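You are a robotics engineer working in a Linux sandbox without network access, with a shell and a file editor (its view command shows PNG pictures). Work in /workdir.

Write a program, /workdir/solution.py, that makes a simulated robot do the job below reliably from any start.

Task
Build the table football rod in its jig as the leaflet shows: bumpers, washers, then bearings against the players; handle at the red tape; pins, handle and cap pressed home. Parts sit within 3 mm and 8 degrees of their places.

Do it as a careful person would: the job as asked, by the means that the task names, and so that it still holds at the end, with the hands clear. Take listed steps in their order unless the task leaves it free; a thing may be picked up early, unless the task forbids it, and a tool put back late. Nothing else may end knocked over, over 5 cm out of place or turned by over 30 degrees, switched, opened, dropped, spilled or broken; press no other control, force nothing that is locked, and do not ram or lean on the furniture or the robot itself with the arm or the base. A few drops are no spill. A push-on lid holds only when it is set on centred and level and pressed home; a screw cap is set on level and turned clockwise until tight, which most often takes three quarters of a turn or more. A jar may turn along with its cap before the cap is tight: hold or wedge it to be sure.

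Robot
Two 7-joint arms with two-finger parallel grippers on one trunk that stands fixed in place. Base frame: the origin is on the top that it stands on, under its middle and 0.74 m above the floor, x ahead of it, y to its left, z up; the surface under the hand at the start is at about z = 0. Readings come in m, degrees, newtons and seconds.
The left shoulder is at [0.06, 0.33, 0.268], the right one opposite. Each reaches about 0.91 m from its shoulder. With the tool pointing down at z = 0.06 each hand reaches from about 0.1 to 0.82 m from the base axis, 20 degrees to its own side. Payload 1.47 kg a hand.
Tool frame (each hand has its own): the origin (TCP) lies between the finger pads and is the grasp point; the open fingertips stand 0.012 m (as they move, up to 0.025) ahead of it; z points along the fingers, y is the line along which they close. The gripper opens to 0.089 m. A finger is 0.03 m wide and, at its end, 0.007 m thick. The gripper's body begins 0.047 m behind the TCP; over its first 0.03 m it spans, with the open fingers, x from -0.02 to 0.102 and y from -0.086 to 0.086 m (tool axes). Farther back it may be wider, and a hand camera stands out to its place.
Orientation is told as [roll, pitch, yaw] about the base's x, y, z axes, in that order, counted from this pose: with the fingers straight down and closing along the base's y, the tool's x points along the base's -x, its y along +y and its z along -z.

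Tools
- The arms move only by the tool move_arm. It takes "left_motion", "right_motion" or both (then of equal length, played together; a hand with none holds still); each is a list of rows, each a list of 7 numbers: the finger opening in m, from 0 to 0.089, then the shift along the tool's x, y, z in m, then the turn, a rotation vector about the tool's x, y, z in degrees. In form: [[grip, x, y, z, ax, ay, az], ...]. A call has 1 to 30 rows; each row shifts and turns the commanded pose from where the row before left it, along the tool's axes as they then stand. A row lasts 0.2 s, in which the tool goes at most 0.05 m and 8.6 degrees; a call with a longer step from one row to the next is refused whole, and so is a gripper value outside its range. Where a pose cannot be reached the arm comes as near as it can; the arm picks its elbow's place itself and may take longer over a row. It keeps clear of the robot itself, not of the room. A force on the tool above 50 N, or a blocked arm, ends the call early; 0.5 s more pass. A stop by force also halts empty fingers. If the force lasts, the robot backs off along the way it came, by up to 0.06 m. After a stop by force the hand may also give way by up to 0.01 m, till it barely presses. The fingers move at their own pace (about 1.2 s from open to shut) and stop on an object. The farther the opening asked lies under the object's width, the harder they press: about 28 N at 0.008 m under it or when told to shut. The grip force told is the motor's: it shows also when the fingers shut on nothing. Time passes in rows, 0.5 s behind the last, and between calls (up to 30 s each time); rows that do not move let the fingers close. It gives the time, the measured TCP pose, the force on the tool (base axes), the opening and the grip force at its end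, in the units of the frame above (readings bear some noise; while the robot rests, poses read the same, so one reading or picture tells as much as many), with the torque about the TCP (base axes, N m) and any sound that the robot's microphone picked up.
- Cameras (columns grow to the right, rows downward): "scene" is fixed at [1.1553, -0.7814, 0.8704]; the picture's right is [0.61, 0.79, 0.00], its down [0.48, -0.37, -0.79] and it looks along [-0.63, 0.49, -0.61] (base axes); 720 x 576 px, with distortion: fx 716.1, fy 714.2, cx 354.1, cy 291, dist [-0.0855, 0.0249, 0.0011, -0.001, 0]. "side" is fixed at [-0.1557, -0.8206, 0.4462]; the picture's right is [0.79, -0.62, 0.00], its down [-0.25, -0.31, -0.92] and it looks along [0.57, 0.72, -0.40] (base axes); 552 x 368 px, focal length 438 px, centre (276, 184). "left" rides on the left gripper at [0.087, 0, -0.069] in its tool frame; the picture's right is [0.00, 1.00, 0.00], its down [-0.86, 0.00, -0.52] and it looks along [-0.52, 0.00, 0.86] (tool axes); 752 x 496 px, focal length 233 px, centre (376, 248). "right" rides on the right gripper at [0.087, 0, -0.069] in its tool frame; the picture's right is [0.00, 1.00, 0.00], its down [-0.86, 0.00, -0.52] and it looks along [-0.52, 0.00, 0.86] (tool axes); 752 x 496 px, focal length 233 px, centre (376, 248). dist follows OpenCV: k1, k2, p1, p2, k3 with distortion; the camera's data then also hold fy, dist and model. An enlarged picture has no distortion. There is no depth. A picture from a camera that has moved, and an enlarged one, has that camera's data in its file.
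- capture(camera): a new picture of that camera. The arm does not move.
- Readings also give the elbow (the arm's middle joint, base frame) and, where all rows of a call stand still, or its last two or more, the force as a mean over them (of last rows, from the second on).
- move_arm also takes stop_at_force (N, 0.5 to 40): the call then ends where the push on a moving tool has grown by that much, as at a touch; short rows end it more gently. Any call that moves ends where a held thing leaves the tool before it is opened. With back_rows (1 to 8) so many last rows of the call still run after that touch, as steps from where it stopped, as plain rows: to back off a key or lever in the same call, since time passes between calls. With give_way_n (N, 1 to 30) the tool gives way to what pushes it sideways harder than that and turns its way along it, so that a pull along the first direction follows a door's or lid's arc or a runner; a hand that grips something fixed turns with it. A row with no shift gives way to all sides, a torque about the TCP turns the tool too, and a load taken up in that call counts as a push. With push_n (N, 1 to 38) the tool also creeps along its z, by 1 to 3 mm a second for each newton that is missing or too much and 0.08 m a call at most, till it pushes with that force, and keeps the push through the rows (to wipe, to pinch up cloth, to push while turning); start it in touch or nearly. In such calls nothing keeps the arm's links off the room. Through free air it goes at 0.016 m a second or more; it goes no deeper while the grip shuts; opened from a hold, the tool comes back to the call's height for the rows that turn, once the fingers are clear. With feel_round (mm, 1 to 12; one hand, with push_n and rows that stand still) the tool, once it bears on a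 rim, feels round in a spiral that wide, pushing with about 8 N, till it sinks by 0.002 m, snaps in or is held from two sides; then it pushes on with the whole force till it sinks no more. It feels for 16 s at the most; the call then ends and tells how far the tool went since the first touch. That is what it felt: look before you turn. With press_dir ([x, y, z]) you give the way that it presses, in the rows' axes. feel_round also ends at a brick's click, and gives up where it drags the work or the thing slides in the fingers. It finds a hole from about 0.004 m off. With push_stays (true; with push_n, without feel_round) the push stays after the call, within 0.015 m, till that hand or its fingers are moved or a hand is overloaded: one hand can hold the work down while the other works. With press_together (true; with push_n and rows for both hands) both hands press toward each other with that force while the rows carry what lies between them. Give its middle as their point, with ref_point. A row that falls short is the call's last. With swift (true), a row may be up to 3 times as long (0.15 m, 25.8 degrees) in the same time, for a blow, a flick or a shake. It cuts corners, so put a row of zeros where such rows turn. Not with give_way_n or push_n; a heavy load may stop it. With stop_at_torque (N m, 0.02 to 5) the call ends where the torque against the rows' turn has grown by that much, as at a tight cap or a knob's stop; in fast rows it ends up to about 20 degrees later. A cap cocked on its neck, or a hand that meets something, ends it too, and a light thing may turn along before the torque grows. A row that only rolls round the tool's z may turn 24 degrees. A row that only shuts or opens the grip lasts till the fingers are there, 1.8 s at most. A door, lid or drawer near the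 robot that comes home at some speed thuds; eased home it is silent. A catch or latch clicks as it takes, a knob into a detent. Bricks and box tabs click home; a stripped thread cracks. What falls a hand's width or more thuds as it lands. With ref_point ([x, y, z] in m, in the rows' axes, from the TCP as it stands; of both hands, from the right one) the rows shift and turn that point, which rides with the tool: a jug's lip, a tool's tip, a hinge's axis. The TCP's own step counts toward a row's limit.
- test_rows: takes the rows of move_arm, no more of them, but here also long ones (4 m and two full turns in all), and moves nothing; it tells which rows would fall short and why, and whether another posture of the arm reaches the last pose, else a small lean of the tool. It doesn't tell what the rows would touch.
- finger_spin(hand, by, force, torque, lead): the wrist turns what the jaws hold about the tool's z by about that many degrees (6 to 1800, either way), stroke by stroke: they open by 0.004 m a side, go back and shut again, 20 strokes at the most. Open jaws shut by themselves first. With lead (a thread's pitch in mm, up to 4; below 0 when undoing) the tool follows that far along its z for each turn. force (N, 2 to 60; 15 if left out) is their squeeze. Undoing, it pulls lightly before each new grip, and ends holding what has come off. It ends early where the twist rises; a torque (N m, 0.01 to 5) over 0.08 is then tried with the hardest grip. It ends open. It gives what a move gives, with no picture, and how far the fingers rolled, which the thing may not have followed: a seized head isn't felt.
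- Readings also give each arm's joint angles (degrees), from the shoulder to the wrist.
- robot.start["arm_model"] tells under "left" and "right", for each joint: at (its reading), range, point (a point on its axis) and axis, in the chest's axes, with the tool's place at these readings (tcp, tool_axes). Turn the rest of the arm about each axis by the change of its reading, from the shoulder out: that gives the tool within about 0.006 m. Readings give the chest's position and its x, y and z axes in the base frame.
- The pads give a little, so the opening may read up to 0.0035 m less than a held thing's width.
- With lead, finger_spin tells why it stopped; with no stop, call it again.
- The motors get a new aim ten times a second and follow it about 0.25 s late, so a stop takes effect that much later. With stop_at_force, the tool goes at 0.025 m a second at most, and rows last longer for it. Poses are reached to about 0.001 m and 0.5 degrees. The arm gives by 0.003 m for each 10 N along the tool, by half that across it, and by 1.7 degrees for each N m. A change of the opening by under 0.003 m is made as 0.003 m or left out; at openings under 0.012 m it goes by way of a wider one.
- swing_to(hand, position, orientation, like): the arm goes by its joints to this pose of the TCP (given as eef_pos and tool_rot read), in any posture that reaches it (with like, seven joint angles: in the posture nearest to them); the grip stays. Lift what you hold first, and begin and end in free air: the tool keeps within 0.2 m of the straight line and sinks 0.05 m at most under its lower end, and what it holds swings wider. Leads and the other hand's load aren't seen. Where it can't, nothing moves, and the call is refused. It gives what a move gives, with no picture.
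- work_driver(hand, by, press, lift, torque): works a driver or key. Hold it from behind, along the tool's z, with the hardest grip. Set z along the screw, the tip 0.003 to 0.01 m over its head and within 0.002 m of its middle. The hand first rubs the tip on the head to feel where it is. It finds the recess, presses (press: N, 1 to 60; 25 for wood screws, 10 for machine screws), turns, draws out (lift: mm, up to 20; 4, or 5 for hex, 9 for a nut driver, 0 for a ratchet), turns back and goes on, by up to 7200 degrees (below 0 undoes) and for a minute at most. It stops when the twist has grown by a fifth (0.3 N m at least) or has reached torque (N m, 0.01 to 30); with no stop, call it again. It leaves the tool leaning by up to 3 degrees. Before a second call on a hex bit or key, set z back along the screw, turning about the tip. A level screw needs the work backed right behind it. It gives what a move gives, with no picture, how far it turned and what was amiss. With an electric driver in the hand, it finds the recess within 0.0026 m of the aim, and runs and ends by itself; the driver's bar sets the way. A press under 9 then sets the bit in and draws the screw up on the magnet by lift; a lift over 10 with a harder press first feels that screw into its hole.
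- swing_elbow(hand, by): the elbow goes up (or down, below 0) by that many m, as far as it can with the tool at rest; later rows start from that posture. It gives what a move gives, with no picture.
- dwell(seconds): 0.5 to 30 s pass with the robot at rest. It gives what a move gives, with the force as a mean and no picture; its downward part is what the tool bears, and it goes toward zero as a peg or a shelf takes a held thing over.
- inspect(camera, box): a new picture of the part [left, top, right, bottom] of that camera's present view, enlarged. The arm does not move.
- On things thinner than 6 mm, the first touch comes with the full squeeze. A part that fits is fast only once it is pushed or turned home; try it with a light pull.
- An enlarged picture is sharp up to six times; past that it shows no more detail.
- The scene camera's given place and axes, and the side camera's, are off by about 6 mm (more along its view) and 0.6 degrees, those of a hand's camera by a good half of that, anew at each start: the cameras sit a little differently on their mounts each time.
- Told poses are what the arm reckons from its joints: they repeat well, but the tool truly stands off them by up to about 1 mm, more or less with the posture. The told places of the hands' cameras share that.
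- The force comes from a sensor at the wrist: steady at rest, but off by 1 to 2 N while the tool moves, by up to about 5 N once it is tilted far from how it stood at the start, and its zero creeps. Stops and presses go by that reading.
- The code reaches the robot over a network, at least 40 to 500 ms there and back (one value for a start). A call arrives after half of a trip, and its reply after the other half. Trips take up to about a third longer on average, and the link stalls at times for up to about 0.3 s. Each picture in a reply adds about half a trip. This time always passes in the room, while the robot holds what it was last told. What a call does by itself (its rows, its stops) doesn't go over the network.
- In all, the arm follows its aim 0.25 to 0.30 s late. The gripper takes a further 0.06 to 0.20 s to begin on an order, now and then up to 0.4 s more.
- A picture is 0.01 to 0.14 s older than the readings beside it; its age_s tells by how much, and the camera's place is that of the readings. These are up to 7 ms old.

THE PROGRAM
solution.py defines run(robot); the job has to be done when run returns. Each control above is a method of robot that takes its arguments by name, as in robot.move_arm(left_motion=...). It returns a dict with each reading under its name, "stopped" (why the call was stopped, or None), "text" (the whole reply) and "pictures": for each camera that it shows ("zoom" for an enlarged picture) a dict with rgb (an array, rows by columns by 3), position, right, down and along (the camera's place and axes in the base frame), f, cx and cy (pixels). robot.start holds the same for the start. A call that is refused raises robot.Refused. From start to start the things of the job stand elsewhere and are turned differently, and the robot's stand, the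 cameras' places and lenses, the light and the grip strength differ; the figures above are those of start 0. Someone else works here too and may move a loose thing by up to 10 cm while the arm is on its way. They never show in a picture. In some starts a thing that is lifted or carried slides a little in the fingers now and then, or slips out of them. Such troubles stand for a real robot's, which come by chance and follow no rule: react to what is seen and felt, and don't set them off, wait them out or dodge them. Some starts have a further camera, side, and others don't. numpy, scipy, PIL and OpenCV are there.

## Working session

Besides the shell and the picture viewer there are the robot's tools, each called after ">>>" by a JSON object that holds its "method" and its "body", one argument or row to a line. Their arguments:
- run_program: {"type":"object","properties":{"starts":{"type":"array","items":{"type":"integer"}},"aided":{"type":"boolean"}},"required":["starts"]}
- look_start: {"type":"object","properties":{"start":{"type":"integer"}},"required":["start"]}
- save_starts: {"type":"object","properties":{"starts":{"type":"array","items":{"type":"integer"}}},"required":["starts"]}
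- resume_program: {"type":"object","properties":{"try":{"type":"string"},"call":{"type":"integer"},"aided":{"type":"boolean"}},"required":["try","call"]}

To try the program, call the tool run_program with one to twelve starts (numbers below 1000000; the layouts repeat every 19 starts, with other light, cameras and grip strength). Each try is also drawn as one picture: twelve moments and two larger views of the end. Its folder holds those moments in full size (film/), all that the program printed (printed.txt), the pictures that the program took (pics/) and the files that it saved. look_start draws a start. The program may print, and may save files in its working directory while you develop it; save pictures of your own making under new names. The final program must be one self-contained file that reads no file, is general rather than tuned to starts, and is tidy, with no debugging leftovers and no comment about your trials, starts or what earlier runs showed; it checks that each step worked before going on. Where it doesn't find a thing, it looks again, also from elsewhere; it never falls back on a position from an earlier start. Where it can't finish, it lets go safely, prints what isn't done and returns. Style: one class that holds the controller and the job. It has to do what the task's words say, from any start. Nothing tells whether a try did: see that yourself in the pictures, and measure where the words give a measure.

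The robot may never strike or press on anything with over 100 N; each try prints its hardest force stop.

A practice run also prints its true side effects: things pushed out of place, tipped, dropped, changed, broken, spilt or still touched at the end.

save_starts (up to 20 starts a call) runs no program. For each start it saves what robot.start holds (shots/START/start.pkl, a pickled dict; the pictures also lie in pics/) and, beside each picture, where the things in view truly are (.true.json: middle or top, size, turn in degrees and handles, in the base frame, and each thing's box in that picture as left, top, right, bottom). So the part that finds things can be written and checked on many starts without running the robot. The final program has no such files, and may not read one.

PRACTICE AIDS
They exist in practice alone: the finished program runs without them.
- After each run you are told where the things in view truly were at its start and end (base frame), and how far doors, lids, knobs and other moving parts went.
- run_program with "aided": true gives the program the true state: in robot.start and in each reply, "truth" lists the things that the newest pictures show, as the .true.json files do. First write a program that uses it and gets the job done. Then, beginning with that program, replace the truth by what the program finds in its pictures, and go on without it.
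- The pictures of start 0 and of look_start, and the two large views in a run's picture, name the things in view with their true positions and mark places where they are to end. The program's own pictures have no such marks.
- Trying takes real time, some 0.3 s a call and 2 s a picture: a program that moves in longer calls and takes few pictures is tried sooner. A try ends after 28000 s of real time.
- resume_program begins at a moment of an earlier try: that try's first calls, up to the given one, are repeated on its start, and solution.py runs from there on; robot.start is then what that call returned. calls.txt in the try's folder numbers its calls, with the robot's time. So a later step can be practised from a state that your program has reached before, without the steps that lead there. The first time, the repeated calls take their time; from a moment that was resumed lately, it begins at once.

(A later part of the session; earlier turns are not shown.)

```bash
cd /workdir; cat src/f_job.py src/z_run.py
```

```text
    # ------------------------------------------------------------------ players, rod and chests

    def station(self, index, height):
        """The pose over one of the jig's three pockets."""
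        return self.all_of("jig")[0].pose @ frame([0.0, STATIONS[index] * MM, height])

    def fitted_at(self, kind, index):
        return min((thing for thing in self.all_of(kind) if thing.fitted),
                   key=lambda thing: np.linalg.norm(spot(thing.pose) - spot(self.station(index, ROD_HEIGHT))))

    def sits(self, hand, thing, goal):
        """Whether a thing that the hand has just let go of is seen to sit at its goal."""
        thing.pose = goal
        if not self.confirm(hand, thing, (2, 2, 0.5, 1.5, 1.5, 2), 0.0045):
            return False
        thing.fitted = not apart(thing.pose, goal, 0.0028, 6.0)
        return thing.fitted

    def fit_player(self, index):
        goal = self.station(index, PLAYER_FLOOR)
        hand, player, _ = self.fetch(self.loose("player"), goal[None])
        self.carry(hand, shifted(goal, Z * HOVER))
        for aside, ahead in PECKS[:5]:
            self.bring(hand, goal @ frame(np.array([-ahead, aside, 9.0]) * MM))
            if 0.0025 < self.feel_down(hand, goal) < 0.007:
                self.play({hand: self.still(hand, 2)}, push_n=6.0, feel_round=3.0, press_dir=(-self.aim[hand][2, :3]).tolist())
            if spot(self.held_pose(hand))[2] < PLAYER_FLOOR + 0.0018:
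                self.release(hand, 0.052)
                return self.sits(hand, player, goal)
            self.shift(hand, Z * 0.006)
            if self.look_in_hand(hand) is None:
                break
        self.shift(hand, Z * HOVER)
        self.put_aside(hand)
        return False

    def groove_line(self, rod):
        """The rod's pose in the players' grooves, with its holes up and over theirs."""
        points = np.array([spot(self.fitted_at("player", index).pose) for index in range(3)])
        along = (points[2] - points[0]) * np.sign((points[2] - points[0]) @ axis(rod.pose, 0))
        return frame([*points.mean(0)[:2], ROD_HEIGHT], turn(Z, heading(along)))

    def make_room(self):
        """Moves loose parts aside that the players or the rod would shut in."""
        movers = [(player, self.station(index, PLAYER_FLOOR)) for index, player in enumerate(self.loose("player"))]
        movers += [(self.all_of("rod")[0], self.station(1, ROD_HEIGHT) @ frame(axes=turn(Z, 90.0)))]
        for thing in self.all_of("chest") + self.all_of("pin"):
            if abs(placed(inverse(self.station(1, 0.0)), spot(thing.pose))[0]) < 0.16:
                ways, marks = self.grasps(thing), []
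                for state in (movers, [(mover, mover.pose) for mover, _ in movers]):
                    for mover, pose in state:
                        mover.pose = pose
                    marks.append(self.marks(thing, ways, [thing.pose], 0.005).max(initial=0.0))
                later, now = marks
                if later < min(0.4, 0.8 * now) or max(later, now) < TIGHT:
                    self.fetch([thing], *self.goals(thing.kind, 1), aside=True)
        return True

    def clear_ends(self):
        """Pushes the dish a little aside if its ball stands where the parts have to pass onto the rod."""
        line = inverse(self.groove_line(self.all_of("rod")[0]))

        def intrusion(point):
            along, aside, _ = placed(line, point)
            return min(0.05 - abs(aside), ROD_END + (0.064 if along > 0 else 0.135) - abs(along))

        for dish in self.all_of("dish"):
            if intrusion(spot(dish.pose)) > -0.008:
                for view in self.overlook(spot(dish.pose), 0.19, 0.13):
                    self.measure(view, dish, (4, 4, 0, 0, 0, 8), (0.0, -12.0, 12.0))
            if intrusion(spot(dish.pose)) > 0.0:
                pushes = [turn(Z, yaw) @ axis(dish.pose, 0) * way for yaw in range(0, 360, 90)
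                          for way in np.arange(0.008, 0.037, 0.004)]
                pushes.sort(key=lambda push: 5 * max(intrusion(spot(dish.pose) + push), -0.002) + np.linalg.norm(push))
                for push in pushes:
                    if intrusion(spot(dish.pose) + push) < intrusion(spot(dish.pose)) and self.can_slide(dish, push):
                        plan = self.plan_shove(dish, push)
                        if plan.mark > 0:
                            self.shove(dish, plan)
                            break
        return True

    def rod_grasps(self, rod, goal):
        """A grasp for each hand that suits the rod's place and its goal."""
        options = {}
        for hand in HANDS:
            end, ways = SIDE[hand] * np.sign(axis(rod.pose, 0)[1]), []
            for along, side, roll in product(np.arange(0.06, 0.39, 0.015), (0.0, 180.0), (0.0, -20.0, 20.0)):
                axes = attitude(side, 0.0, roll)
                pose = frame(X * end * along - axes[:, 2] * (tip_reach(0.015) - 0.007), axes)
                demerit = abs(roll) / 150 + abs(along - 0.24) + 0.15 * (axes[0, 0] * end < 0)
                ways.append(SimpleNamespace(pose=pose, width=0.015, along=along, demerit=demerit))
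            marks = self.marks(rod, ways, [rod.pose, goal], 0.014)[HANDS.index(hand)].min(0)
            options[hand] = list(zip(marks, ways))
        pairs = [(min(left[0], right[0]) + 0.1 * (left[0] + right[0]), left[1].pose, right[1].pose)
                 for left in options["left"] for right in options["right"] if left[1].along + right[1].along > 0.3]
        mark, *grasps = max(pairs, key=lambda pair: pair[0])
        if mark <= 0:
            raise Trouble("the rod is out of reach")
        return dict(zip(HANDS, grasps))

    def measure_rod(self, rod, points):
        """Corrects the rod's place along its axis and its roll by its tape and holes."""
        views = []
        for point in points:
            for view in self.overlook(point, 0.17, 0.13, (90.0, 270.0), (15.0, 0.0, 30.0)):
                views.append(view)
                for player in self.all_of("player"):
                    if np.linalg.norm(spot(player.pose) - point) < 0.03:
                        self.measure(view, player, (1.5, 1.5, 0.2, 0.5, 0.5, 1.5), reach=0.003)
        if rod.fitted:
            line = self.groove_line(rod)
            rod.pose = shifted(line, axis(line, 0) * ((spot(rod.pose) - spot(line)) @ axis(line, 0)))
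        results = []
        for roll, slide in product((0.0, -20.0, 20.0), (0.0, -0.004, 0.004)):
            pose = rod.pose @ frame(X * slide, turn(X, roll))
            scenery = self.pieces([rod]) + [(pose, part) for part in DRAWINGS["rod"] if part.solid]
            spread = (3, 0.2, 0.2, 10, 0, 0.05) if rod.fitted else (3, 0.7, 0.2, 10, 0, 0.1)
            results.append(fit(views, "markings", pose, spread, scenery, level_axes(pose)))
        pose, mark = max(results, key=lambda result: result[1])
        if mark > FAIR:
            rod.pose = pose
        return mark > FAIR

    def lay_rod(self):
        rod = self.all_of("rod")[0]
        if not rod.fitted and not self.measure_rod(rod, placed(rod.pose, [X * -0.355, X * -0.17, X * 0.17])):
            self.find_again(rod)
            return False
        goal = self.groove_line(rod)
        grasps = self.rod_grasps(rod, goal)
        for hand in HANDS:
            self.park(hand)
        self.grip_both(0.029)
        for hand in HANDS:
            self.travel(hand, shifted(rod.pose @ grasps[hand], Z * HOVER))
        for hand in HANDS:
            self.settle(hand, shifted(rod.pose @ grasps[hand], Z * 0.02))
            self.shift(hand, -Z * 0.02, step=0.005, stop_at_force=6.0)
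            self.settle(hand, rod.pose @ grasps[hand])
        self.grip_both(0.007)
        self.held = {hand: (rod, grasps[hand]) for hand in HANDS}
        height = ROD_HEIGHT + (0.008 if rod.fitted else 0.034)
        self.shift_both(Z * (height - spot(rod.pose)[2]), step=0.01)
        self.move_all({hand: shifted(goal, Z * (height - ROD_HEIGHT)) @ grasps[hand] for hand in HANDS}, step=0.015)
        self.shift_both(Z * (ROD_HEIGHT + 0.008 - height), step=0.01, rest=2)
        for _ in range(3):
            self.shift_both(np.mean([spot(goal) - spot(self.held_pose(hand)) for hand in HANDS], 0) * [0.6, 0.6, 0.0])
        self.shift_both(-Z * 0.010, step=0.001, rest=1, stop_at_force=3.0)
        self.held = {hand: None for hand in HANDS}
        self.grip_both(0.029)
        self.shift_both(Z * HOVER)
        rod.pose, rod.fitted = goal, True
        if not self.measure_rod(rod, [spot(self.station(index, ROD_HEIGHT)) for index in (2, 1, 0)]):
            return False
        goal = self.groove_line(rod)
        return not apart(rod.pose, goal, 0.0008, 5.0)

    def hole(self, index):
        """The place of the rod's hole at a station, on its axis."""
        rod = self.all_of("rod")[0]
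        if not rod.fitted:
            return spot(self.station(index, ROD_HEIGHT))
        holes = placed(rod.pose, np.outer(STATIONS, X) * MM)
        return holes[np.linalg.norm(holes - spot(self.station(index, ROD_HEIGHT)), axis=1).argmin()]

    def goals(self, kind, index):
        """The poses in which a chest or a pin is held at a station, and the things that it may touch there."""
        if kind == "chest":
            goal = frame([*self.hole(index)[:2], ROD_HEIGHT], self.station(index, 0.0)[:3, :3])
            return goal[None], self.all_of("rod") + self.all_of("player")
        upright = turn(Z, np.arange(0.0, 360.0, 15.0)) @ turn(Y, 90.0)
        return frame([*self.hole(index)[:2], CHEST_TOP + 0.028], upright), ()

    def fit_chest(self, index):
        """The chest comes down on the player's neck, clear of the shorts, and from there slides in between."""
        hand, chest, goal = self.fetch(self.loose("chest"), *self.goals("chest", index))
        self.carry(hand, shifted(goal, Z * HOVER))
        for toward_head in (0.0015, 0.003, 0.0008):
            self.bring(hand, goal @ frame([toward_head, 0.0, 0.014]))
            above = self.feel_down(hand, goal)
            for toward_feet in (0.0002, 0.001, 0.002):
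                if 0.0025 < above < 0.0078:
                    off = spot(goal @ frame(-X * toward_feet)) - spot(self.held_pose(hand))
                    self.shift(hand, off * [1, 1, 0] + Z * 0.0005, rest=1)
                    above = self.feel_down(hand, goal, 4.0)
            if above <= 0.0025:
                self.release(hand, 0.04)
                return self.sits(hand, chest, goal)
            self.shift(hand, Z * 0.006)
        self.shift(hand, Z * HOVER)
        self.put_aside(hand)
        return False

    # ------------------------------------------------------------------ pins

    def set_pin(self, index):
        """Takes a pin and starts it in the holes of a chest and the rod. Returns it, or None if it did not go in."""
        chest = self.fitted_at("chest", index)
        hand, pin, goal = self.fetch(self.loose("pin"), *self.goals("pin", index))
        self.carry(hand, self.held_pose(hand))
        height = CHEST_TOP + DRAWINGS["pin"][1].high[0]
        ahead = unit(axis(goal @ self.held[hand][1], 2) * [1, 1, 0])
        along = axis(self.all_of("rod")[0].pose, 0)

        def depth():
            return height - spot(self.held_pose(hand))[2]

        for forward, sideways in PECKS[:5]:
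            over = frame([*spot(chest.pose)[:2], height + 0.04], goal[:3, :3])
            view = self.carry(hand, over, spot(chest.pose) + Z * 0.014)
            self.measure(view, chest, (1.5, 3, 0.3, 0.5, 0.5, 1.0), reach=0.012)
            touching = frame([*placed(chest.pose, Z * 0.014)[:2], height], goal[:3, :3])
            self.bring(hand, shifted(touching, Z * 0.006 + (ahead * forward + np.cross(Z, ahead) * sideways) * MM))
            self.feel_down(hand, shifted(touching, -Z * 0.012))
            for slide in (0.0, 0.0012, -0.0012, 0.0024, -0.0024):
                if 0.004 < depth() < 0.008:
                    self.shift(hand, Z * 0.002)
                    self.shift(hand, along * (slide + (self.hole(index) - spot(self.held_pose(hand))) @ along), step=0.003)
                    self.feel_down(hand, shifted(touching, -Z * 0.012))
            if depth() >= 0.008:
                self.shift(hand, -Z * (0.018 - depth()), step=0.001, stop_at_force=10.0)
                self.release(hand, 0.024, -axis(self.aim[hand], 2) * 0.04)
                self.shift(hand, Z * 0.05)
                pin.pose = frame(spot(pin.pose), goal[:3, :3])
                return pin
            self.shift(hand, Z * (depth() + 0.02), step=0.005)
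        self.put_aside(hand)
        return None

    def press_pin(self, pin, force):
        """Presses on a pin's head with the shut fingers. Returns the hand, and how proud the pin stays."""
        home = frame([*spot(pin.pose)[:2], CHEST_TOP + 0.004], pin.pose[:3, :3])
        tools = frame(spot(home) + Z * (0.004 + tip_reach(0.0)), np.array([attitude(yaw) for yaw in range(0, 360, 45)]))
        hand, tool, _ = self.handiest([tools, shifted(tools, Z * HOVER)], 0.0, [pin])
        self.park(OTHER[hand])
        self.set_grip(hand, 0.0)
        self.travel(hand, shifted(tool, Z * HOVER))
        self.settle(hand, shifted(tool, Z * (spot(pin.pose)[2] - spot(home)[2] + 0.012)))
        self.move(hand, shifted(tool, Z * 0.003), step=0.002, rest=2, stop_at_force=4.0)
        proud = self.press({hand: tool}, {hand: -Z}, force)[hand]
        pin.pose = shifted(home, Z * proud)
        self.shift(hand, Z * (HOVER - 0.01))
        return hand, proud

    def fit_pin(self, index):
        """Starts a pin, unless one stands in this chest already, and presses it home."""
        standing = [pin for pin in self.all_of("pin") if np.linalg.norm(spot(pin.pose) - self.hole(index)) < 0.045
                    and axis(pin.pose, 0)[2] < -0.9]
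        pin = standing[0] if standing else self.set_pin(index)
        if pin is None:
            return False
        snaps = self.snaps
        hand, proud = self.press_pin(pin, PRESS)
        self.set_grip(hand, 0.04)
        if proud < -0.003:
            self.find_again(pin)
            return False
        pin.fitted = self.confirm(hand, pin, (2, 2, 0.3, 0, 0, 0), 0.006) and (self.snaps > snaps or proud < 0.0015)
        return pin.fitted

    # ------------------------------------------------------------------ parts that go over the rod's ends

    def on_rod(self, end, distance):
        """The pose on the rod's axis at a distance toward an end, with x inward and z up."""
        rod = self.all_of("rod")[0].pose
        return frame(placed(rod, X * end * distance), turn(Z, heading(-end * axis(rod, 0))))

    def along_rod(self, end, pose):
        return end * placed(inverse(self.all_of("rod")[0].pose), spot(pose))[0]

    def thread(self, kind, end):
        """Takes a part and sets it onto an end of the rod. Returns the part, or None if it did not go on."""
        rod, half = self.all_of("rod")[0], half_length(kind)
        rolls = frame(axes=turn(X, np.append(np.arange(0.0, 360.0, 30.0), [-15.0, 15.0])))
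        before = rod.pose
        hand, thing, goal = self.fetch(self.loose(kind), self.on_rod(end, ROD_END + half + 0.004) @ rolls, [rod])
        view = self.carry(hand, shifted(goal, Z * HOVER), placed(rod.pose, X * end * (ROD_END - 0.03)))
        self.measure_end(view, rod)
        goal = rod.pose @ inverse(before) @ goal
        inward = axis(self.on_rod(end, 0.0), 0)
        self.bring(hand, shifted(goal, Z * 0.025 - inward * 0.004))

        def depth():
            return ROD_END + half - self.along_rod(end, self.held_pose(hand))

        for up, aside in PECKS:
            self.bring(hand, shifted(goal, (np.cross(Z, inward) * aside + Z * up) * MM))
            self.shift(hand, inward * 0.016, step=0.001, stop_at_force=6.0)
            if depth() > 0.007:
                break
            self.shift(hand, -inward * (depth() + 0.004), step=0.004)
        entered = depth() > 0.007
        if not entered or self.look_in_hand(hand) is None:
            self.shift(hand, -inward * (depth() + 0.008), step=0.004)
            self.shift(hand, Z * HOVER)
            self.put_aside(hand)
            if not entered and kind in ("cap", "handle"):
                thing.pose = thing.pose @ END_FOR_END
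            return None
        self.shift(hand, inward * (THREAD[kind] - depth()), step=0.003, stop_at_force=6.0)
        self.release(hand, self.width(hand) + 0.012)
        thing.pose, thing.fitted = self.on_rod(end, self.along_rod(end, thing.pose)), True
        return thing if self.confirm(hand, thing, ON_ROD) else None

    def measure_end(self, view, rod):
        """Corrects the rod's pose, within the play of the pockets, by the bright band on one of its ends."""
        pose, mark = fit([view], "gleam", rod.pose, (0, 0.5, 0, 0, 0, 0.25), self.in_the_way(rod), level_axes(rod.pose), 0.004)
        if mark > FAIR:
            rod.pose = pose

    def push_home(self, things, ends, force):
        """Pushes the parts at the rod's two ends onto their seats with the fingers' edges, both at once so that
        the rod stays put. Returns how far short of their seats they stay together."""
        opening, depth = (0.0, 0.014) if force == PRESS else (0.021, 0.009)
        forks = np.array([frame(axes=turn(X, roll)) @ frame(Z * (tip_reach(opening) - depth), attitude(yaw))
                          for roll in (0.0, -10.0, 10.0, -18.0, 18.0) for yaw in (0.0, 180.0)])
        starts, goals, ways = {}, {}, {}
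        for hand, thing in things.items():
            reach = half_length(thing.kind) + FINGER_EDGE
            first, last = self.along_rod(ends[hand], thing.pose) + reach + 0.008, SEATS[thing.kind] + reach
            stages = [self.on_rod(ends[hand], distance) @ forks for distance in np.linspace(first, last + 0.008, 5)]
            starts[hand] = self.handiest(stages, opening, [thing] + self.all_of("rod"), [hand])[1]
            ways[hand] = axis(self.on_rod(ends[hand], 0.0), 0)
            goals[hand] = shifted(starts[hand], ways[hand] * (first - last))
        self.grip_both(opening)
        for hand in sorted(HANDS, key=lambda hand: SIDE[hand] * spot(self.pose(hand))[1]):
            back = -axis(starts[hand], 2)
            self.travel(hand, shifted(starts[hand], back * HOVER))
            self.settle(hand, shifted(starts[hand], back * 0.03))
            self.move(hand, starts[hand], step=0.005, stop_at_force=4.0)
            self.settle(hand, starts[hand])
        self.move_all({hand: shifted(goals[hand], -ways[hand] * 0.004) for hand in HANDS}, step=0.01, rest=2, stop_at_force=5.0)
        short = self.press(goals, ways, force, 2)
        self.move_all({hand: shifted(self.aim[hand], -axis(goals[hand], 2) * HOVER) for hand in HANDS})
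        for hand, thing in things.items():
            thing.pose = self.on_rod(ends[hand], SEATS[thing.kind] + max(short[hand], 0.0))
        return sum(short.values())

    def threaded(self, kind, end):
        return next((thing for thing in self.all_of(kind) if thing.fitted and self.along_rod(end, thing.pose) > 0), None)

    def fit_pair(self, at_tape, opposite):
        """Sets a part onto each end of the rod, unless it is on already, and pushes both home."""
        things, ends = {}, {}
        for kind, end in ((at_tape, -1), (opposite, 1)):
            hand = HANDS[int(end * axis(self.all_of("rod")[0].pose, 0)[1] < 0)]
            things[hand], ends[hand] = self.threaded(kind, end) or self.thread(kind, end), end
            if things[hand] is None:
                return False
        short = self.push_home(things, ends, PRESS if at_tape == "handle" else 4.0)
        self.grip_both(0.05)
        return all([self.confirm(hand, thing, ON_ROD) for hand, thing in things.items()]) and short < 0.0025

    def check_bearings(self):
        """Whether the bearings have stayed against the players. If not, they and the ends are pushed home again."""
        gap = 0.0
        for end in (-1, 1):
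            bearing = self.threaded("bearing", end)
            if bearing is None or not self.confirm(self.visit(spot(bearing.pose), 0.17), bearing, ON_ROD):
                raise Trouble("a bearing has come off the rod")
            gap += self.along_rod(end, bearing.pose) - SEATS["bearing"]
        if gap > 0.003:
            self.fit_pair("bearing", "bearing")
            self.fit_pair("handle", "cap")
        return gap <= 0.003

    # ------------------------------------------------------------------ the job

    def steps(self):
        """The leaflet's steps: what each is called, its method and the method's arguments."""
        steps = [("room for the players", self.make_room)]
        steps += [(f"player {index + 1}", self.fit_player, index) for index in range(3)]
        steps += [("room at the ends", self.clear_ends), ("room for the rod", self.make_room), ("rod", self.lay_rod)]
        steps += [(f"chest {index + 1}", self.fit_chest, index) for index in range(3)]
        steps += [(f"pin {index + 1}", self.fit_pin, index) for index in range(3)]
        steps += [(kind + "s", self.fit_pair, kind, kind) for kind in ("bumper", "washer", "bearing")]
        return steps + [("handle and cap", self.fit_pair, "handle", "cap"), ("last look", self.check_bearings)]

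    def insist(self, name, step, *arguments):
        """Does a step, and does it again where its check fails, an arm is blocked or its part gets lost."""
        for _ in range(8):
            try:
                for hand in filter(self.held.get, HANDS):
                    self.put_aside(hand)
                if step(*arguments):
                    return
            except Blocked:
                if all(self.held.values()):
                    self.let_go()
            except Lost as lost:
                self.let_go()
                self.find_again(lost.args[0])
        raise Trouble(f"{name} did not pass its check")

    def let_go(self):
        """Sets down what the hands hold and lifts them clear."""
        for hand in HANDS:
            if self.held[hand]:
                self.shift(hand, -Z * spot(self.pose(hand))[2], step=0.005, stop_at_force=3.0)
        for hand in HANDS:
            if self.held[hand] or spot(self.pose(hand))[2] < 0.12:
                self.release(hand, min(MAX_OPENING, self.width(hand) + 0.014))

    def build(self):
        steps = self.steps()
        try:
            self.take_stock()
            while steps:
                self.insist(*steps[0])
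                steps.pop(0)
            if self.snaps < PUSH_FITS:
                print(f"All parts are on their seats and pressed, but {self.snaps} of {PUSH_FITS} push fits were heard to snap.")
        except (Trouble, Lost, Blocked, self.robot.Refused) as trouble:
            print(f"Stopped: {trouble}. Not done: " + ", ".join(step[0] for step in steps))
            self.let_go()
        for hand in HANDS:
            self.park(hand)


def run(robot):
    RodBuilder(robot).build()
```

```bash
cd /workdir; cat src/b_sight.py; cat dev.py dev_a.py dev_r.py
```

```text
def tone(rgb):
    """Brightness and two hues on a log scale, on which light and colour cast only add a constant."""
    mix = np.array([[0.2, 1.0, 0.0], [0.2, -1.0, 1.0], [0.2, 0.0, -1.0]], np.float32)
    return np.log(np.asarray(rgb, np.float32) + 10.0) @ mix


TONES = {name: tone(rgb) for name, rgb in COLOURS.items()}
MAIN_COLOURS = ["table", "wood", "yellow", "white", "black", "blue", "grey", "red"]
CELL = 0.002


def likeness(seen, expected):
    """1 where a contrast is the expected one, 0 where there is none, below 0 where it is opposite."""
    return 2.0 * (seen * expected).sum(-1) / ((seen ** 2).sum(-1) + (expected ** 2).sum(-1) + 1e-6)


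def sample(image, pixels):
    flat = pixels.reshape(pixels.shape[0], -1, 2).astype(np.float32)
    values = cv2.remap(image, flat[..., 0], flat[..., 1], cv2.INTER_LINEAR, borderMode=cv2.BORDER_REPLICATE)
    return values.reshape(*pixels.shape[:-1], -1)


def depth_of(view, points):
    return (points - spot(view.pose)) @ axis(view.pose, 2)


def in_view(view, points, margin=2.0):
    pixels = project(view, points)
    return ((pixels > margin) & (pixels < view.size - margin)).all(-1) & (depth_of(view, points) > 0.02)


def first_hits(view, pixels, solids):
    """Which of the solids, pairs of a pose and a piece, each line of sight meets first; -1 for none."""
    rays, eye = sight(view, pixels), spot(view.pose)
    rays /= np.linalg.norm(rays, axis=1, keepdims=True)
    nearest, owner = np.full(len(rays), np.inf), np.full(len(rays), -1)
    for index, (pose, part) in enumerate(solids):
        middle = placed(pose, (part.low + part.high) / 2) - eye
        close = np.flatnonzero(middle @ middle - (rays @ middle) ** 2 < ((part.high - part.low) ** 2).sum() / 4)
        if len(close):
            normals = part.planes[:, :3] @ pose[:3, :3].T
            slopes = rays[close] @ normals.T + 1e-12
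            ways = (normals @ (spot(pose) - eye) - part.planes[:, 3]) / slopes
            enter = np.where(slopes < 0, ways, 0.0).max(1)
            hit = (enter < np.where(slopes > 0, ways, np.inf).min(1)) & (enter < nearest[close])
            nearest[close[hit]], owner[close[hit]] = enter[hit], index
    return owner


def outline(view, kind, pose, scenery=()):
    """The edges that a thing shows in a view: points in its frame, outward normals in the picture,
    pixels to the metre, and the contrasts across them for each ground that may lie behind."""
    pieces = DRAWINGS[kind]
    spacing = np.clip(np.linalg.norm(pieces[0].high - pieces[0].low) / 40, 0.0008, 0.005)
    points, normals, owners = [np.zeros((0, 3))], [np.zeros((0, 2))], [np.zeros(0, int)]
    for index, part in enumerate(pieces):
        corners = placed(pose, part.corners)
        if depth_of(view, corners).min() < 0.02:
            continue
        pixels = project(view, corners)
        ring = cv2.convexHull(pixels.astype(np.float32), returnPoints=False)[:, 0]
        after = np.roll(ring, -1)
        sides = pixels[after] - pixels[ring]
        lengths = np.linalg.norm(sides, axis=1) + 1e-9
        ends = np.cumsum(lengths)
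        count = max(12, int(ends[-1] * depth_of(view, corners).mean() / view.f / spacing))
        along = (np.arange(count) + 0.5) * ends[-1] / count
        side = np.searchsorted(ends, along)
        share = ((ends[side] - along) / lengths[side])[:, None]
        points.append(part.corners[ring[side]] * share + part.corners[after[side]] * (1 - share))
        normals.append(sides[side][:, ::-1] * [1, -1] / lengths[side, None])
        owners.append(np.full(count, index))
    points, normals, owners = map(np.concatenate, (points, normals, owners))
    shown = in_view(view, placed(pose, points))
    points, normals, owners = points[shown], normals[shown], owners[shown]
    pixels = project(view, placed(pose, points))
    scale = view.f / depth_of(view, placed(pose, points))
    solids = [(pose, part) for part in pieces] + list(scenery) + view.hidden
    step = normals * scale[:, None] * 0.0004
    inner, outer = first_hits(view, np.concatenate([pixels - step, pixels + step]), solids).reshape(2, -1)
    tones = np.array([TONES[part.colour] for _, part in solids] + [TONES["table"]])
    ground = np.where((outer < 0)[:, None], TONES["wood"], tones[outer])
    contrasts = tones[owners][:, None] - np.stack([tones[outer], ground], 1)
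    kept = (inner == owners) & (outer < len(solids) - len(view.hidden)) & (np.linalg.norm(contrasts[:, 0], axis=1) > 0.2)
    return SimpleNamespace(points=points[kept], normals=normals[kept], scale=scale[kept], contrasts=contrasts[kept],
                           share=kept.sum() / max(1, kept.sum() + (~shown).sum()))


def agreement(image, edges, pixels, across):
    """How well the picture shows the edges' contrasts at pixels, given as edges by trials by 2."""
    step = (edges.normals * np.maximum(1.2, across * edges.scale)[:, None])[:, None]
    seen = sample(image, pixels - step) - sample(image, pixels + step)
    return likeness(seen[:, :, None], edges.contrasts[:, None]).max(2)


def search(view, kind, poses, reach, scenery=(), plane=(X, Y)):
    """The best match among poses that are each shifted within a plane by up to a reach, and its score."""
    step = max(0.0015, reach / 8)
    line = np.arange(-reach, reach + 1e-6, step)
    shifts = np.stack(np.meshgrid(line, line), -1).reshape(-1, 2)
    best = poses[0], -1.0
    for pose in poses:
        edges = outline(view, kind, pose, scenery)
        if len(edges.points) >= 10:
            points = placed(pose, edges.points)
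            pixels = project(view, points)
            slopes = np.stack([project(view, points + way * 0.001) - pixels for way in plane], 1) / 0.001
            scores = agreement(view.tones, edges, pixels[:, None] + shifts @ slopes, step).mean(0)
            scores *= min(1.0, edges.share + 0.3)
            if scores.max() > best[1]:
                best = shifted(pose, shifts[scores.argmax()] @ np.array(plane)), float(scores.max())
    return best


def trace(view, edges, pose, reach):
    """Where the picture shows each edge, within a reach of its place, and how surely."""
    offsets = np.linspace(-reach, reach, 25)
    pixels = project(view, placed(pose, edges.points))[:, None] + (
        edges.normals * edges.scale[:, None])[:, None] * offsets[:, None]
    step = (edges.normals * np.maximum(0.8, 0.00025 * edges.scale)[:, None])[:, None]
    slope = np.linalg.norm(sample(view.smooth, pixels - step) - sample(view.smooth, pixels + step), axis=2)
    sure = np.maximum(agreement(view.tones, edges, pixels, 0.0008), 0.0)
    merit = np.sqrt(slope) * sure ** 2 * np.exp(-0.3 * (offsets / reach) ** 2)
    near = np.abs(offsets - offsets[merit.argmax(1)][:, None]) <= np.maximum(0.0005, 1.5 / edges.scale)[:, None]
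    weights = near * slope ** 4 + 1e-9
    weights /= weights.sum(1, keepdims=True)
    return (pixels * weights[..., None]).sum(1), (sure * weights).sum(1)


def fit(views, kind, pose, spread, scenery=(), axes=np.eye(3), reach=0.003):
    """Fits a thing's pose to its edges in some views; returns the pose and a mark from 0 to 1.

    The spread tells how far it may be off along and about the axes, in mm and degrees."""
    sigma = np.array(spread, float) * ([MM] * 3 + [np.pi / 180] * 3)
    pivot = frame(spot(pose), axes)
    values = np.zeros(6)

    def moved(values):
        return pivot @ twist(values * sigma) @ inverse(pivot) @ pose

    def misses(trial, found):
        return np.concatenate([((project(view, placed(trial, edges.points)) - pixels) * edges.normals).sum(1)
                               / edges.scale for view, edges, pixels, _ in found])

    for width in np.geomspace(reach, 0.0012, 3 if reach < 0.005 else 5):
        found = [(view, outline(view, kind, moved(values), scenery)) for view in views]
        found = [(view, edges, *trace(view, edges, moved(values), width)) for view, edges in found if len(edges.points)]
        if sum(len(edges.points) for _, edges, _, _ in found) < 10:
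            return pose, 0.0
        sure = np.concatenate([row[3] for row in found])
        for _ in range(4):
            miss = misses(moved(values), found)
            slopes = np.column_stack([(misses(moved(values + 0.01 * step), found) - miss) / 0.01 if free else 0 * miss
                                      for step, free in zip(np.eye(6), sigma)])
            weights = sure ** 2 / (1.0 + (miss / (width / 3)) ** 2) * 12.0 / len(miss) / 0.0003 ** 2
            values -= np.linalg.solve(slopes.T * weights @ slopes + np.eye(6), slopes.T @ (weights * miss) + values)
    loose = 0.0005 + 0.5 / np.concatenate([edges.scale for _, edges, _, _ in found])
    return moved(values), float(np.mean(sure / (1.0 + (misses(moved(values), found) / loose) ** 4)))


def level_grid(height):
    """Points of a level plane over all that the arms reach."""
    grid = np.stack(np.meshgrid(np.arange(0.0, 0.72, CELL), np.arange(-0.72, 0.72, CELL), indexing="ij"), -1)
    return np.dstack([grid, np.full(grid.shape[:2], height)])


def colour_names(view):
    """Which of the main colours each pixel of a wide view has, judged beside the table's."""
    points = level_grid(0.0)[30:250:3, 90:-90:3].reshape(-1, 3)
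    shown = np.append(project(view, points[in_view(view, points)]), [view.centre], 0)
    seen = sample(view.smooth, shown[None])[0]
    darker = seen[np.argsort(seen.sum(1))[len(seen) // 10:len(seen) * 6 // 10 + 1]]
    gain = np.median(darker, 0) * 1.06 / COLOURS["table"]
    palette = tone(np.minimum(gain * [COLOURS[name] for name in MAIN_COLOURS], 255.0))
    return np.argmin([((view.tones - entry) ** 2).sum(2) for entry in palette], 0)


def mosaic(views, colours, height):
    """How surely each point of a level plane shows one of some colours."""
    grid = level_grid(height)
    total, weights = np.zeros(grid.shape[:2]), np.full(grid.shape[:2], 0.002)
    for view in views:
        if view.names is None:
            view.names = colour_names(view)
        rays = grid - spot(view.pose)
        weight = in_view(view, grid) * (rays[..., 2] ** 2 / (rays ** 2).sum(-1)) ** 2
        total += weight * sample(np.float32(np.isin(MAIN_COLOURS, colours))[view.names], project(view, grid))[..., 0]
        weights += weight
    return total / weights


def table_top(views):
    """Which points of the level grid lie over the table."""
    shown = cv2.morphologyEx(np.uint8(mosaic(views, ["table"], 0.0) > 0.5), cv2.MORPH_OPEN, np.ones((9, 9)))
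    _, labels, stats, _ = cv2.connectedComponentsWithStats(shown)
    large = np.flatnonzero(stats[:, cv2.CC_STAT_AREA] * CELL ** 2 > 0.02)[1:]
    return cv2.fillConvexPoly(np.zeros_like(shown), cv2.convexHull(cv2.findNonZero(np.uint8(np.isin(labels, large)))), 1) > 0


def patches(views, colours, size, height, area):
    """Places on a level plane that show a patch of these colours and this size, the clearest first."""
    inner = np.round(np.array(size[::-1]) / CELL / 2).astype(int) * 2 + 1
    outer = inner + 2 * max(3, inner.min() // 4)
    shown = mosaic(views, colours, height) * area
    middle = cv2.blur(shown, inner.tolist())
    border = (cv2.blur(shown, outer.tolist()) * outer.prod() - middle * inner.prod()) / (outer.prod() - inner.prod())
    score = cv2.GaussianBlur(middle - border * (1.0 if min(size) < 0.04 else 0.5), (0, 0), 0.7)
    peaks = (score >= cv2.dilate(score, np.ones(np.maximum(inner[::-1], 7)))) & (score > 0.05)
    return level_grid(height)[peaks][np.argsort(-score[peaks])]


def finger_pieces(opening):
    """The fingers as they hide things from the hand's own camera."""
    half, tip = opening / 2 / MM, tip_reach(opening) / MM
    return [block("black", x, (sign * near, sign * far), z) for sign in (-1, 1) for x, near, far, z in (
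        (15.5, half - 0.3, half + 7.5, (tip - 40, tip + 0.5)), (10, half, half + 14.5, (tip - 44, tip - 7)),
        (17, half + 1, half + 30, (tip - 70, tip - 34)))]


def make_view(picture, pose, hidden, hand=None):
    smooth = cv2.GaussianBlur(picture["rgb"], (0, 0), 0.9).astype(np.float32)
    return SimpleNamespace(smooth=smooth, tones=tone(smooth), f=picture["f"], pose=pose, hidden=hidden,
                           hand=hand, names=None,
                           centre=np.array([picture["cx"], picture["cy"]]) - 0.5,
                           size=np.array(smooth.shape[1::-1], float))


import pickle, os, sys, time, traceback
np.set_printoptions(precision=4,suppress=True,linewidth=160)
class Proxy:
    def __init__(s,robot,start):
        s.r=robot; s.start=start; s.f=open('log.txt','a'); s.n=0; s.Refused=robot.Refused; s.truth={}; s.pics=[]
    def log(s,*a): print(*a,file=s.f,flush=True)
    def __getattr__(s,name):
        fn=getattr(s.r,name)
        def call(**k):
            s.n+=1
            try: r=fn(**k)
            except s.r.Refused as e:
                s.log(s.n,name,'REFUSED',e); raise
            if 'truth' in r: s.truth=r['truth']
            who='<'.join(f.name for f in traceback.extract_stack()[-2:-7:-1] if f.name not in('run','<module>'))
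            if name=='inspect': s.log(s.n,'inspect',k['camera'],who); return r
            if 'time' not in r: return r
            hs=[h for h in HANDS if k.get('hand')==h or h+'_motion' in k] or HANDS
            opt={a:b for a,b in k.items() if a not in('left_motion','right_motion','hand','position','orientation','like')}
            s.log(s.n,'%.0fs'%r['time'],who,opt or '',*['%s p%s r%s F%s w%.1f/%.0f'%(h[0].upper(),np.round(np.array(r[h+'_eef_pos'])*1e3,1).tolist(),r[h+'_tool_rot'],r[h+'_contact_force'],r[h+'_grip_width']*1e3,r[h+'_grasp_force']) for h in hs],
                  ('q%s'%np.round(r[hs[0]+'_joint angles']).astype(int).tolist() if name=='swing_to' else ''), 'STOP '+str(r['stopped'])[:150] if r['stopped'] else '',
                  ' | '.join(l[:260] for l in r['text'].split('\n') if not l.startswith(('left_','right_','chest','time')) and l.strip() and 'joints allow' not in l and 'stops so far' not in l and (not r['stopped'] or 'heard' in l)))
            return r
        return call
def dump(b,name):
    d={k:v for k,v in b.__dict__.items() if k!='robot' and not callable(v)}
    pickle.dump((b.robot.start,d,b.robot.n),open(name+'.pkl','wb')); b.robot.log('CHECKPOINT',name,b.robot.n)
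def restore(cls,robot,path):
    start,d,n=pickle.load(open(path,'rb')); b=cls.__new__(cls); b.snaps=0; b.setbacks=[]; b.__dict__.update(d); b.robot=Proxy(robot,start); b.robot.n=n; return b
# dev: records pictures, fits and steps
_mv,_fit=make_view,fit
PEEK=();TRU=()
REC=SimpleNamespace(n=0,b=None,quiet=0)
def make_view(picture,pose,hidden,hand=None):
    v=_mv(picture,pose,hidden,hand); v.rgb=picture['rgb']; return v
def fit(views,kind,pose,spread,scenery=(),axes=np.eye(3),reach=0.003):
    p,m=_fit(views,kind,pose,spread,scenery,axes,reach)
    if not REC.quiet and kind!='screw':
        d=inverse(frame(spot(pose),axes))@p@inverse(pose)@frame(spot(pose),axes)
        REC.b.robot.log('   fit',kind,'v%s'%[v.n for v in views],'m%.2f'%m,(spot(p)*1e3).round(1).tolist(),'h%.1f'%heading(axis(p,0)),'d',(spot(d)*1e3).round(1).tolist(),Rotation.from_matrix(d[:3,:3]).as_rotvec(degrees=True).round(1).tolist())
        for v in views: pickle.dump((v.n,kind,pose,p,m,spread,[(a,b.colour,b.corners,b.solid) for a,b in scenery] if 0 else None),open('fits.pkl','ab'))
    return p,m
class Dev(RodBuilder):
    def enlarge(s,hand,box):
        REC.b=s; v=RodBuilder.enlarge(s,hand,box); s.count=v.n=getattr(s,'count',0)+1
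        pickle.dump(dict(rgb=cv2.imencode('.png',v.rgb)[1],f=v.f,centre=v.centre,pose=v.pose,hand=hand,tool=s.pose(hand),width=s.width(hand),things=[(t.name,t.kind,t.pose) for t in s.things],held={h:x and (x[0].name,x[1]) for h,x in s.held.items()}),open('v%03d.pkl'%v.n,'wb'))
        s.robot.log('   pic',v.n); return v
    def detect(s,views,kind,*a):
        REC.quiet=1; r=RodBuilder.detect(s,views,kind,*a); REC.quiet=0
        s.robot.log('  DETECT',kind,[((spot(p)*1e3).round().astype(int).tolist(),round(heading(axis(p,0))),round(m,2)) for m,p in r]); return r
    def look_in_hand(s,hand,toward=None):
        g=s.held[hand][1]; k=s.held[hand][0].kind; v=RodBuilder.look_in_hand(s,hand,toward); d=inverse(s.held[hand][1])@g
        s.robot.log('  INHAND',k,'ok' if v else 'SLID',(spot(inverse(s.held[hand][1]))-spot(inverse(g))).round(4)*1e3,round(angle_between(d,np.eye(4)),1)); return v
    def find_again(s,thing):
        was=spot(thing.pose); RodBuilder.find_again(s,thing); s.robot.log('  FOUND',thing.name,(was*1e3).round(),'->',(spot(thing.pose)*1e3).round(),'upright'*int(upright(thing.pose)))
    def plan(s,thing,*a,**k):
        p=RodBuilder.plan(s,thing,*a,**k)
        if not hasattr(p,'way'): return p
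        s.robot.log('  PLAN',thing.name,p.hand,'direct' if p.direct else 'via %s'%(spot(p.goal)*1e3).round(),'%.2f'%p.mark,'w%.0f dem%.2f'%(p.way.width*1e3,p.way.demerit)); return p
    def shove(s,thing,plan):
        s.robot.log('  SHOVE',thing.name,plan.hand,(plan.push*1e3).round(),'%.2f'%plan.mark); RodBuilder.shove(s,thing,plan)
    def peek(s,point,span=0.09,hand=None,cams=('scene','side')):
        for c in cams:
            P=s.robot.start['pictures'].get(c)
            if P is None: continue
            v=SimpleNamespace(f=P['f'],centre=np.array([P['cx'],P['cy']]),pose=told_pose(P)); m=project(v,point); h=max(P['rgb'].shape[1]/12,v.f*span/2/depth_of(v,point)); hh=np.array([h,h*.8])
            m=np.clip(m,hh,np.array(P['rgb'].shape[1::-1])-hh)
            im=s.robot.inspect(camera=c,box=[int(x) for x in (*(m-hh),*(m+hh))])['pictures']['zoom']['rgb']; cv2.imwrite('k%04d_%s.png'%(s.robot.n,c),im[...,::-1])
        if hand: im=s.snap(hand,point,0.06).rgb; cv2.imwrite('k%04d_%s.png'%(s.robot.n,hand),im[...,::-1])
    def feel_down(s,hand,goal,force=3.0):
        kind=s.held[hand][0].kind; r=RodBuilder.feel_down(s,hand,goal,force); s.robot.log('   above %.1f'%(r*1e3))
        if kind in PEEK and spot(goal)[2]>0.04: s.peek(spot(goal)-Z*.018,hand=hand)
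        return r
    def insist(s,name,step,*a):
        REC.b=s; dump(s,'ck_'+name.replace(' ','_'))
        if name==getattr(s,'until',None): raise SystemExit
        def logged(*a):
            try: r=step(*a)
            except (Lost,Blocked) as e: s.robot.log('STEP',name,type(e).__name__); print(name,type(e).__name__); raise
            s.robot.log('STEP',name,r,'snaps',s.snaps)
            if TRU: tru(s,*TRU)
            if not r: print(name,'again')
            return r
        RodBuilder.insist(s,name,logged,*a)
def fresh(robot,until=None):
    b=Dev(Proxy(robot,robot.start)); REC.b=b; b.until=until
    try: b.build()
    except SystemExit: pass
    dump(b,'end')
def again(robot,run,name,until=None,ck=None):
    b=restore(Dev,robot,glob.glob(f'/workdir/runs/{run}*/ck_{ck or name}.pkl')[0]); REC.b=b; b.until=until; b.take_stock=lambda:None
    if run=='020':
        for k in ('cap','handle'):
            t=b.all_of(k)[0]; p=t.pose; t.pose=LIES[k]; b.update(t,p)
    steps=b.steps(); names=[s[0].replace(' ','_') for s in steps]; b.steps=lambda: steps[names.index(name):]
    try: b.build()
    except SystemExit: pass
    dump(b,'end')
import glob
def raw(robot,run,name,n=0):
    b=restore(Dev,robot,glob.glob(f'/workdir/runs/{run}*/ck_{name}.pkl')[0]); REC.b=b; b.state=robot.start; b.robot.n=n
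    for h in HANDS: b.aim[h]=b.pose(h); b.held[h]=None; b.opening[h]=max(0.0,b.width(h))
    return b
def tru(b,*names):
    r=b.robot.r.capture(camera='scene'); t=r.get('truth'); t=t if isinstance(t,list) else [x for v in t.values() for x in (v if isinstance(v,list) else [v])]
    b.robot.log('TRUTH',*[(x['name'],x['centre'],x.get('yaw'),x.get('tilt')) for x in t if isinstance(x,dict) and any(n in x.get('name','') for n in names)])
def run(robot): fresh(robot)
```

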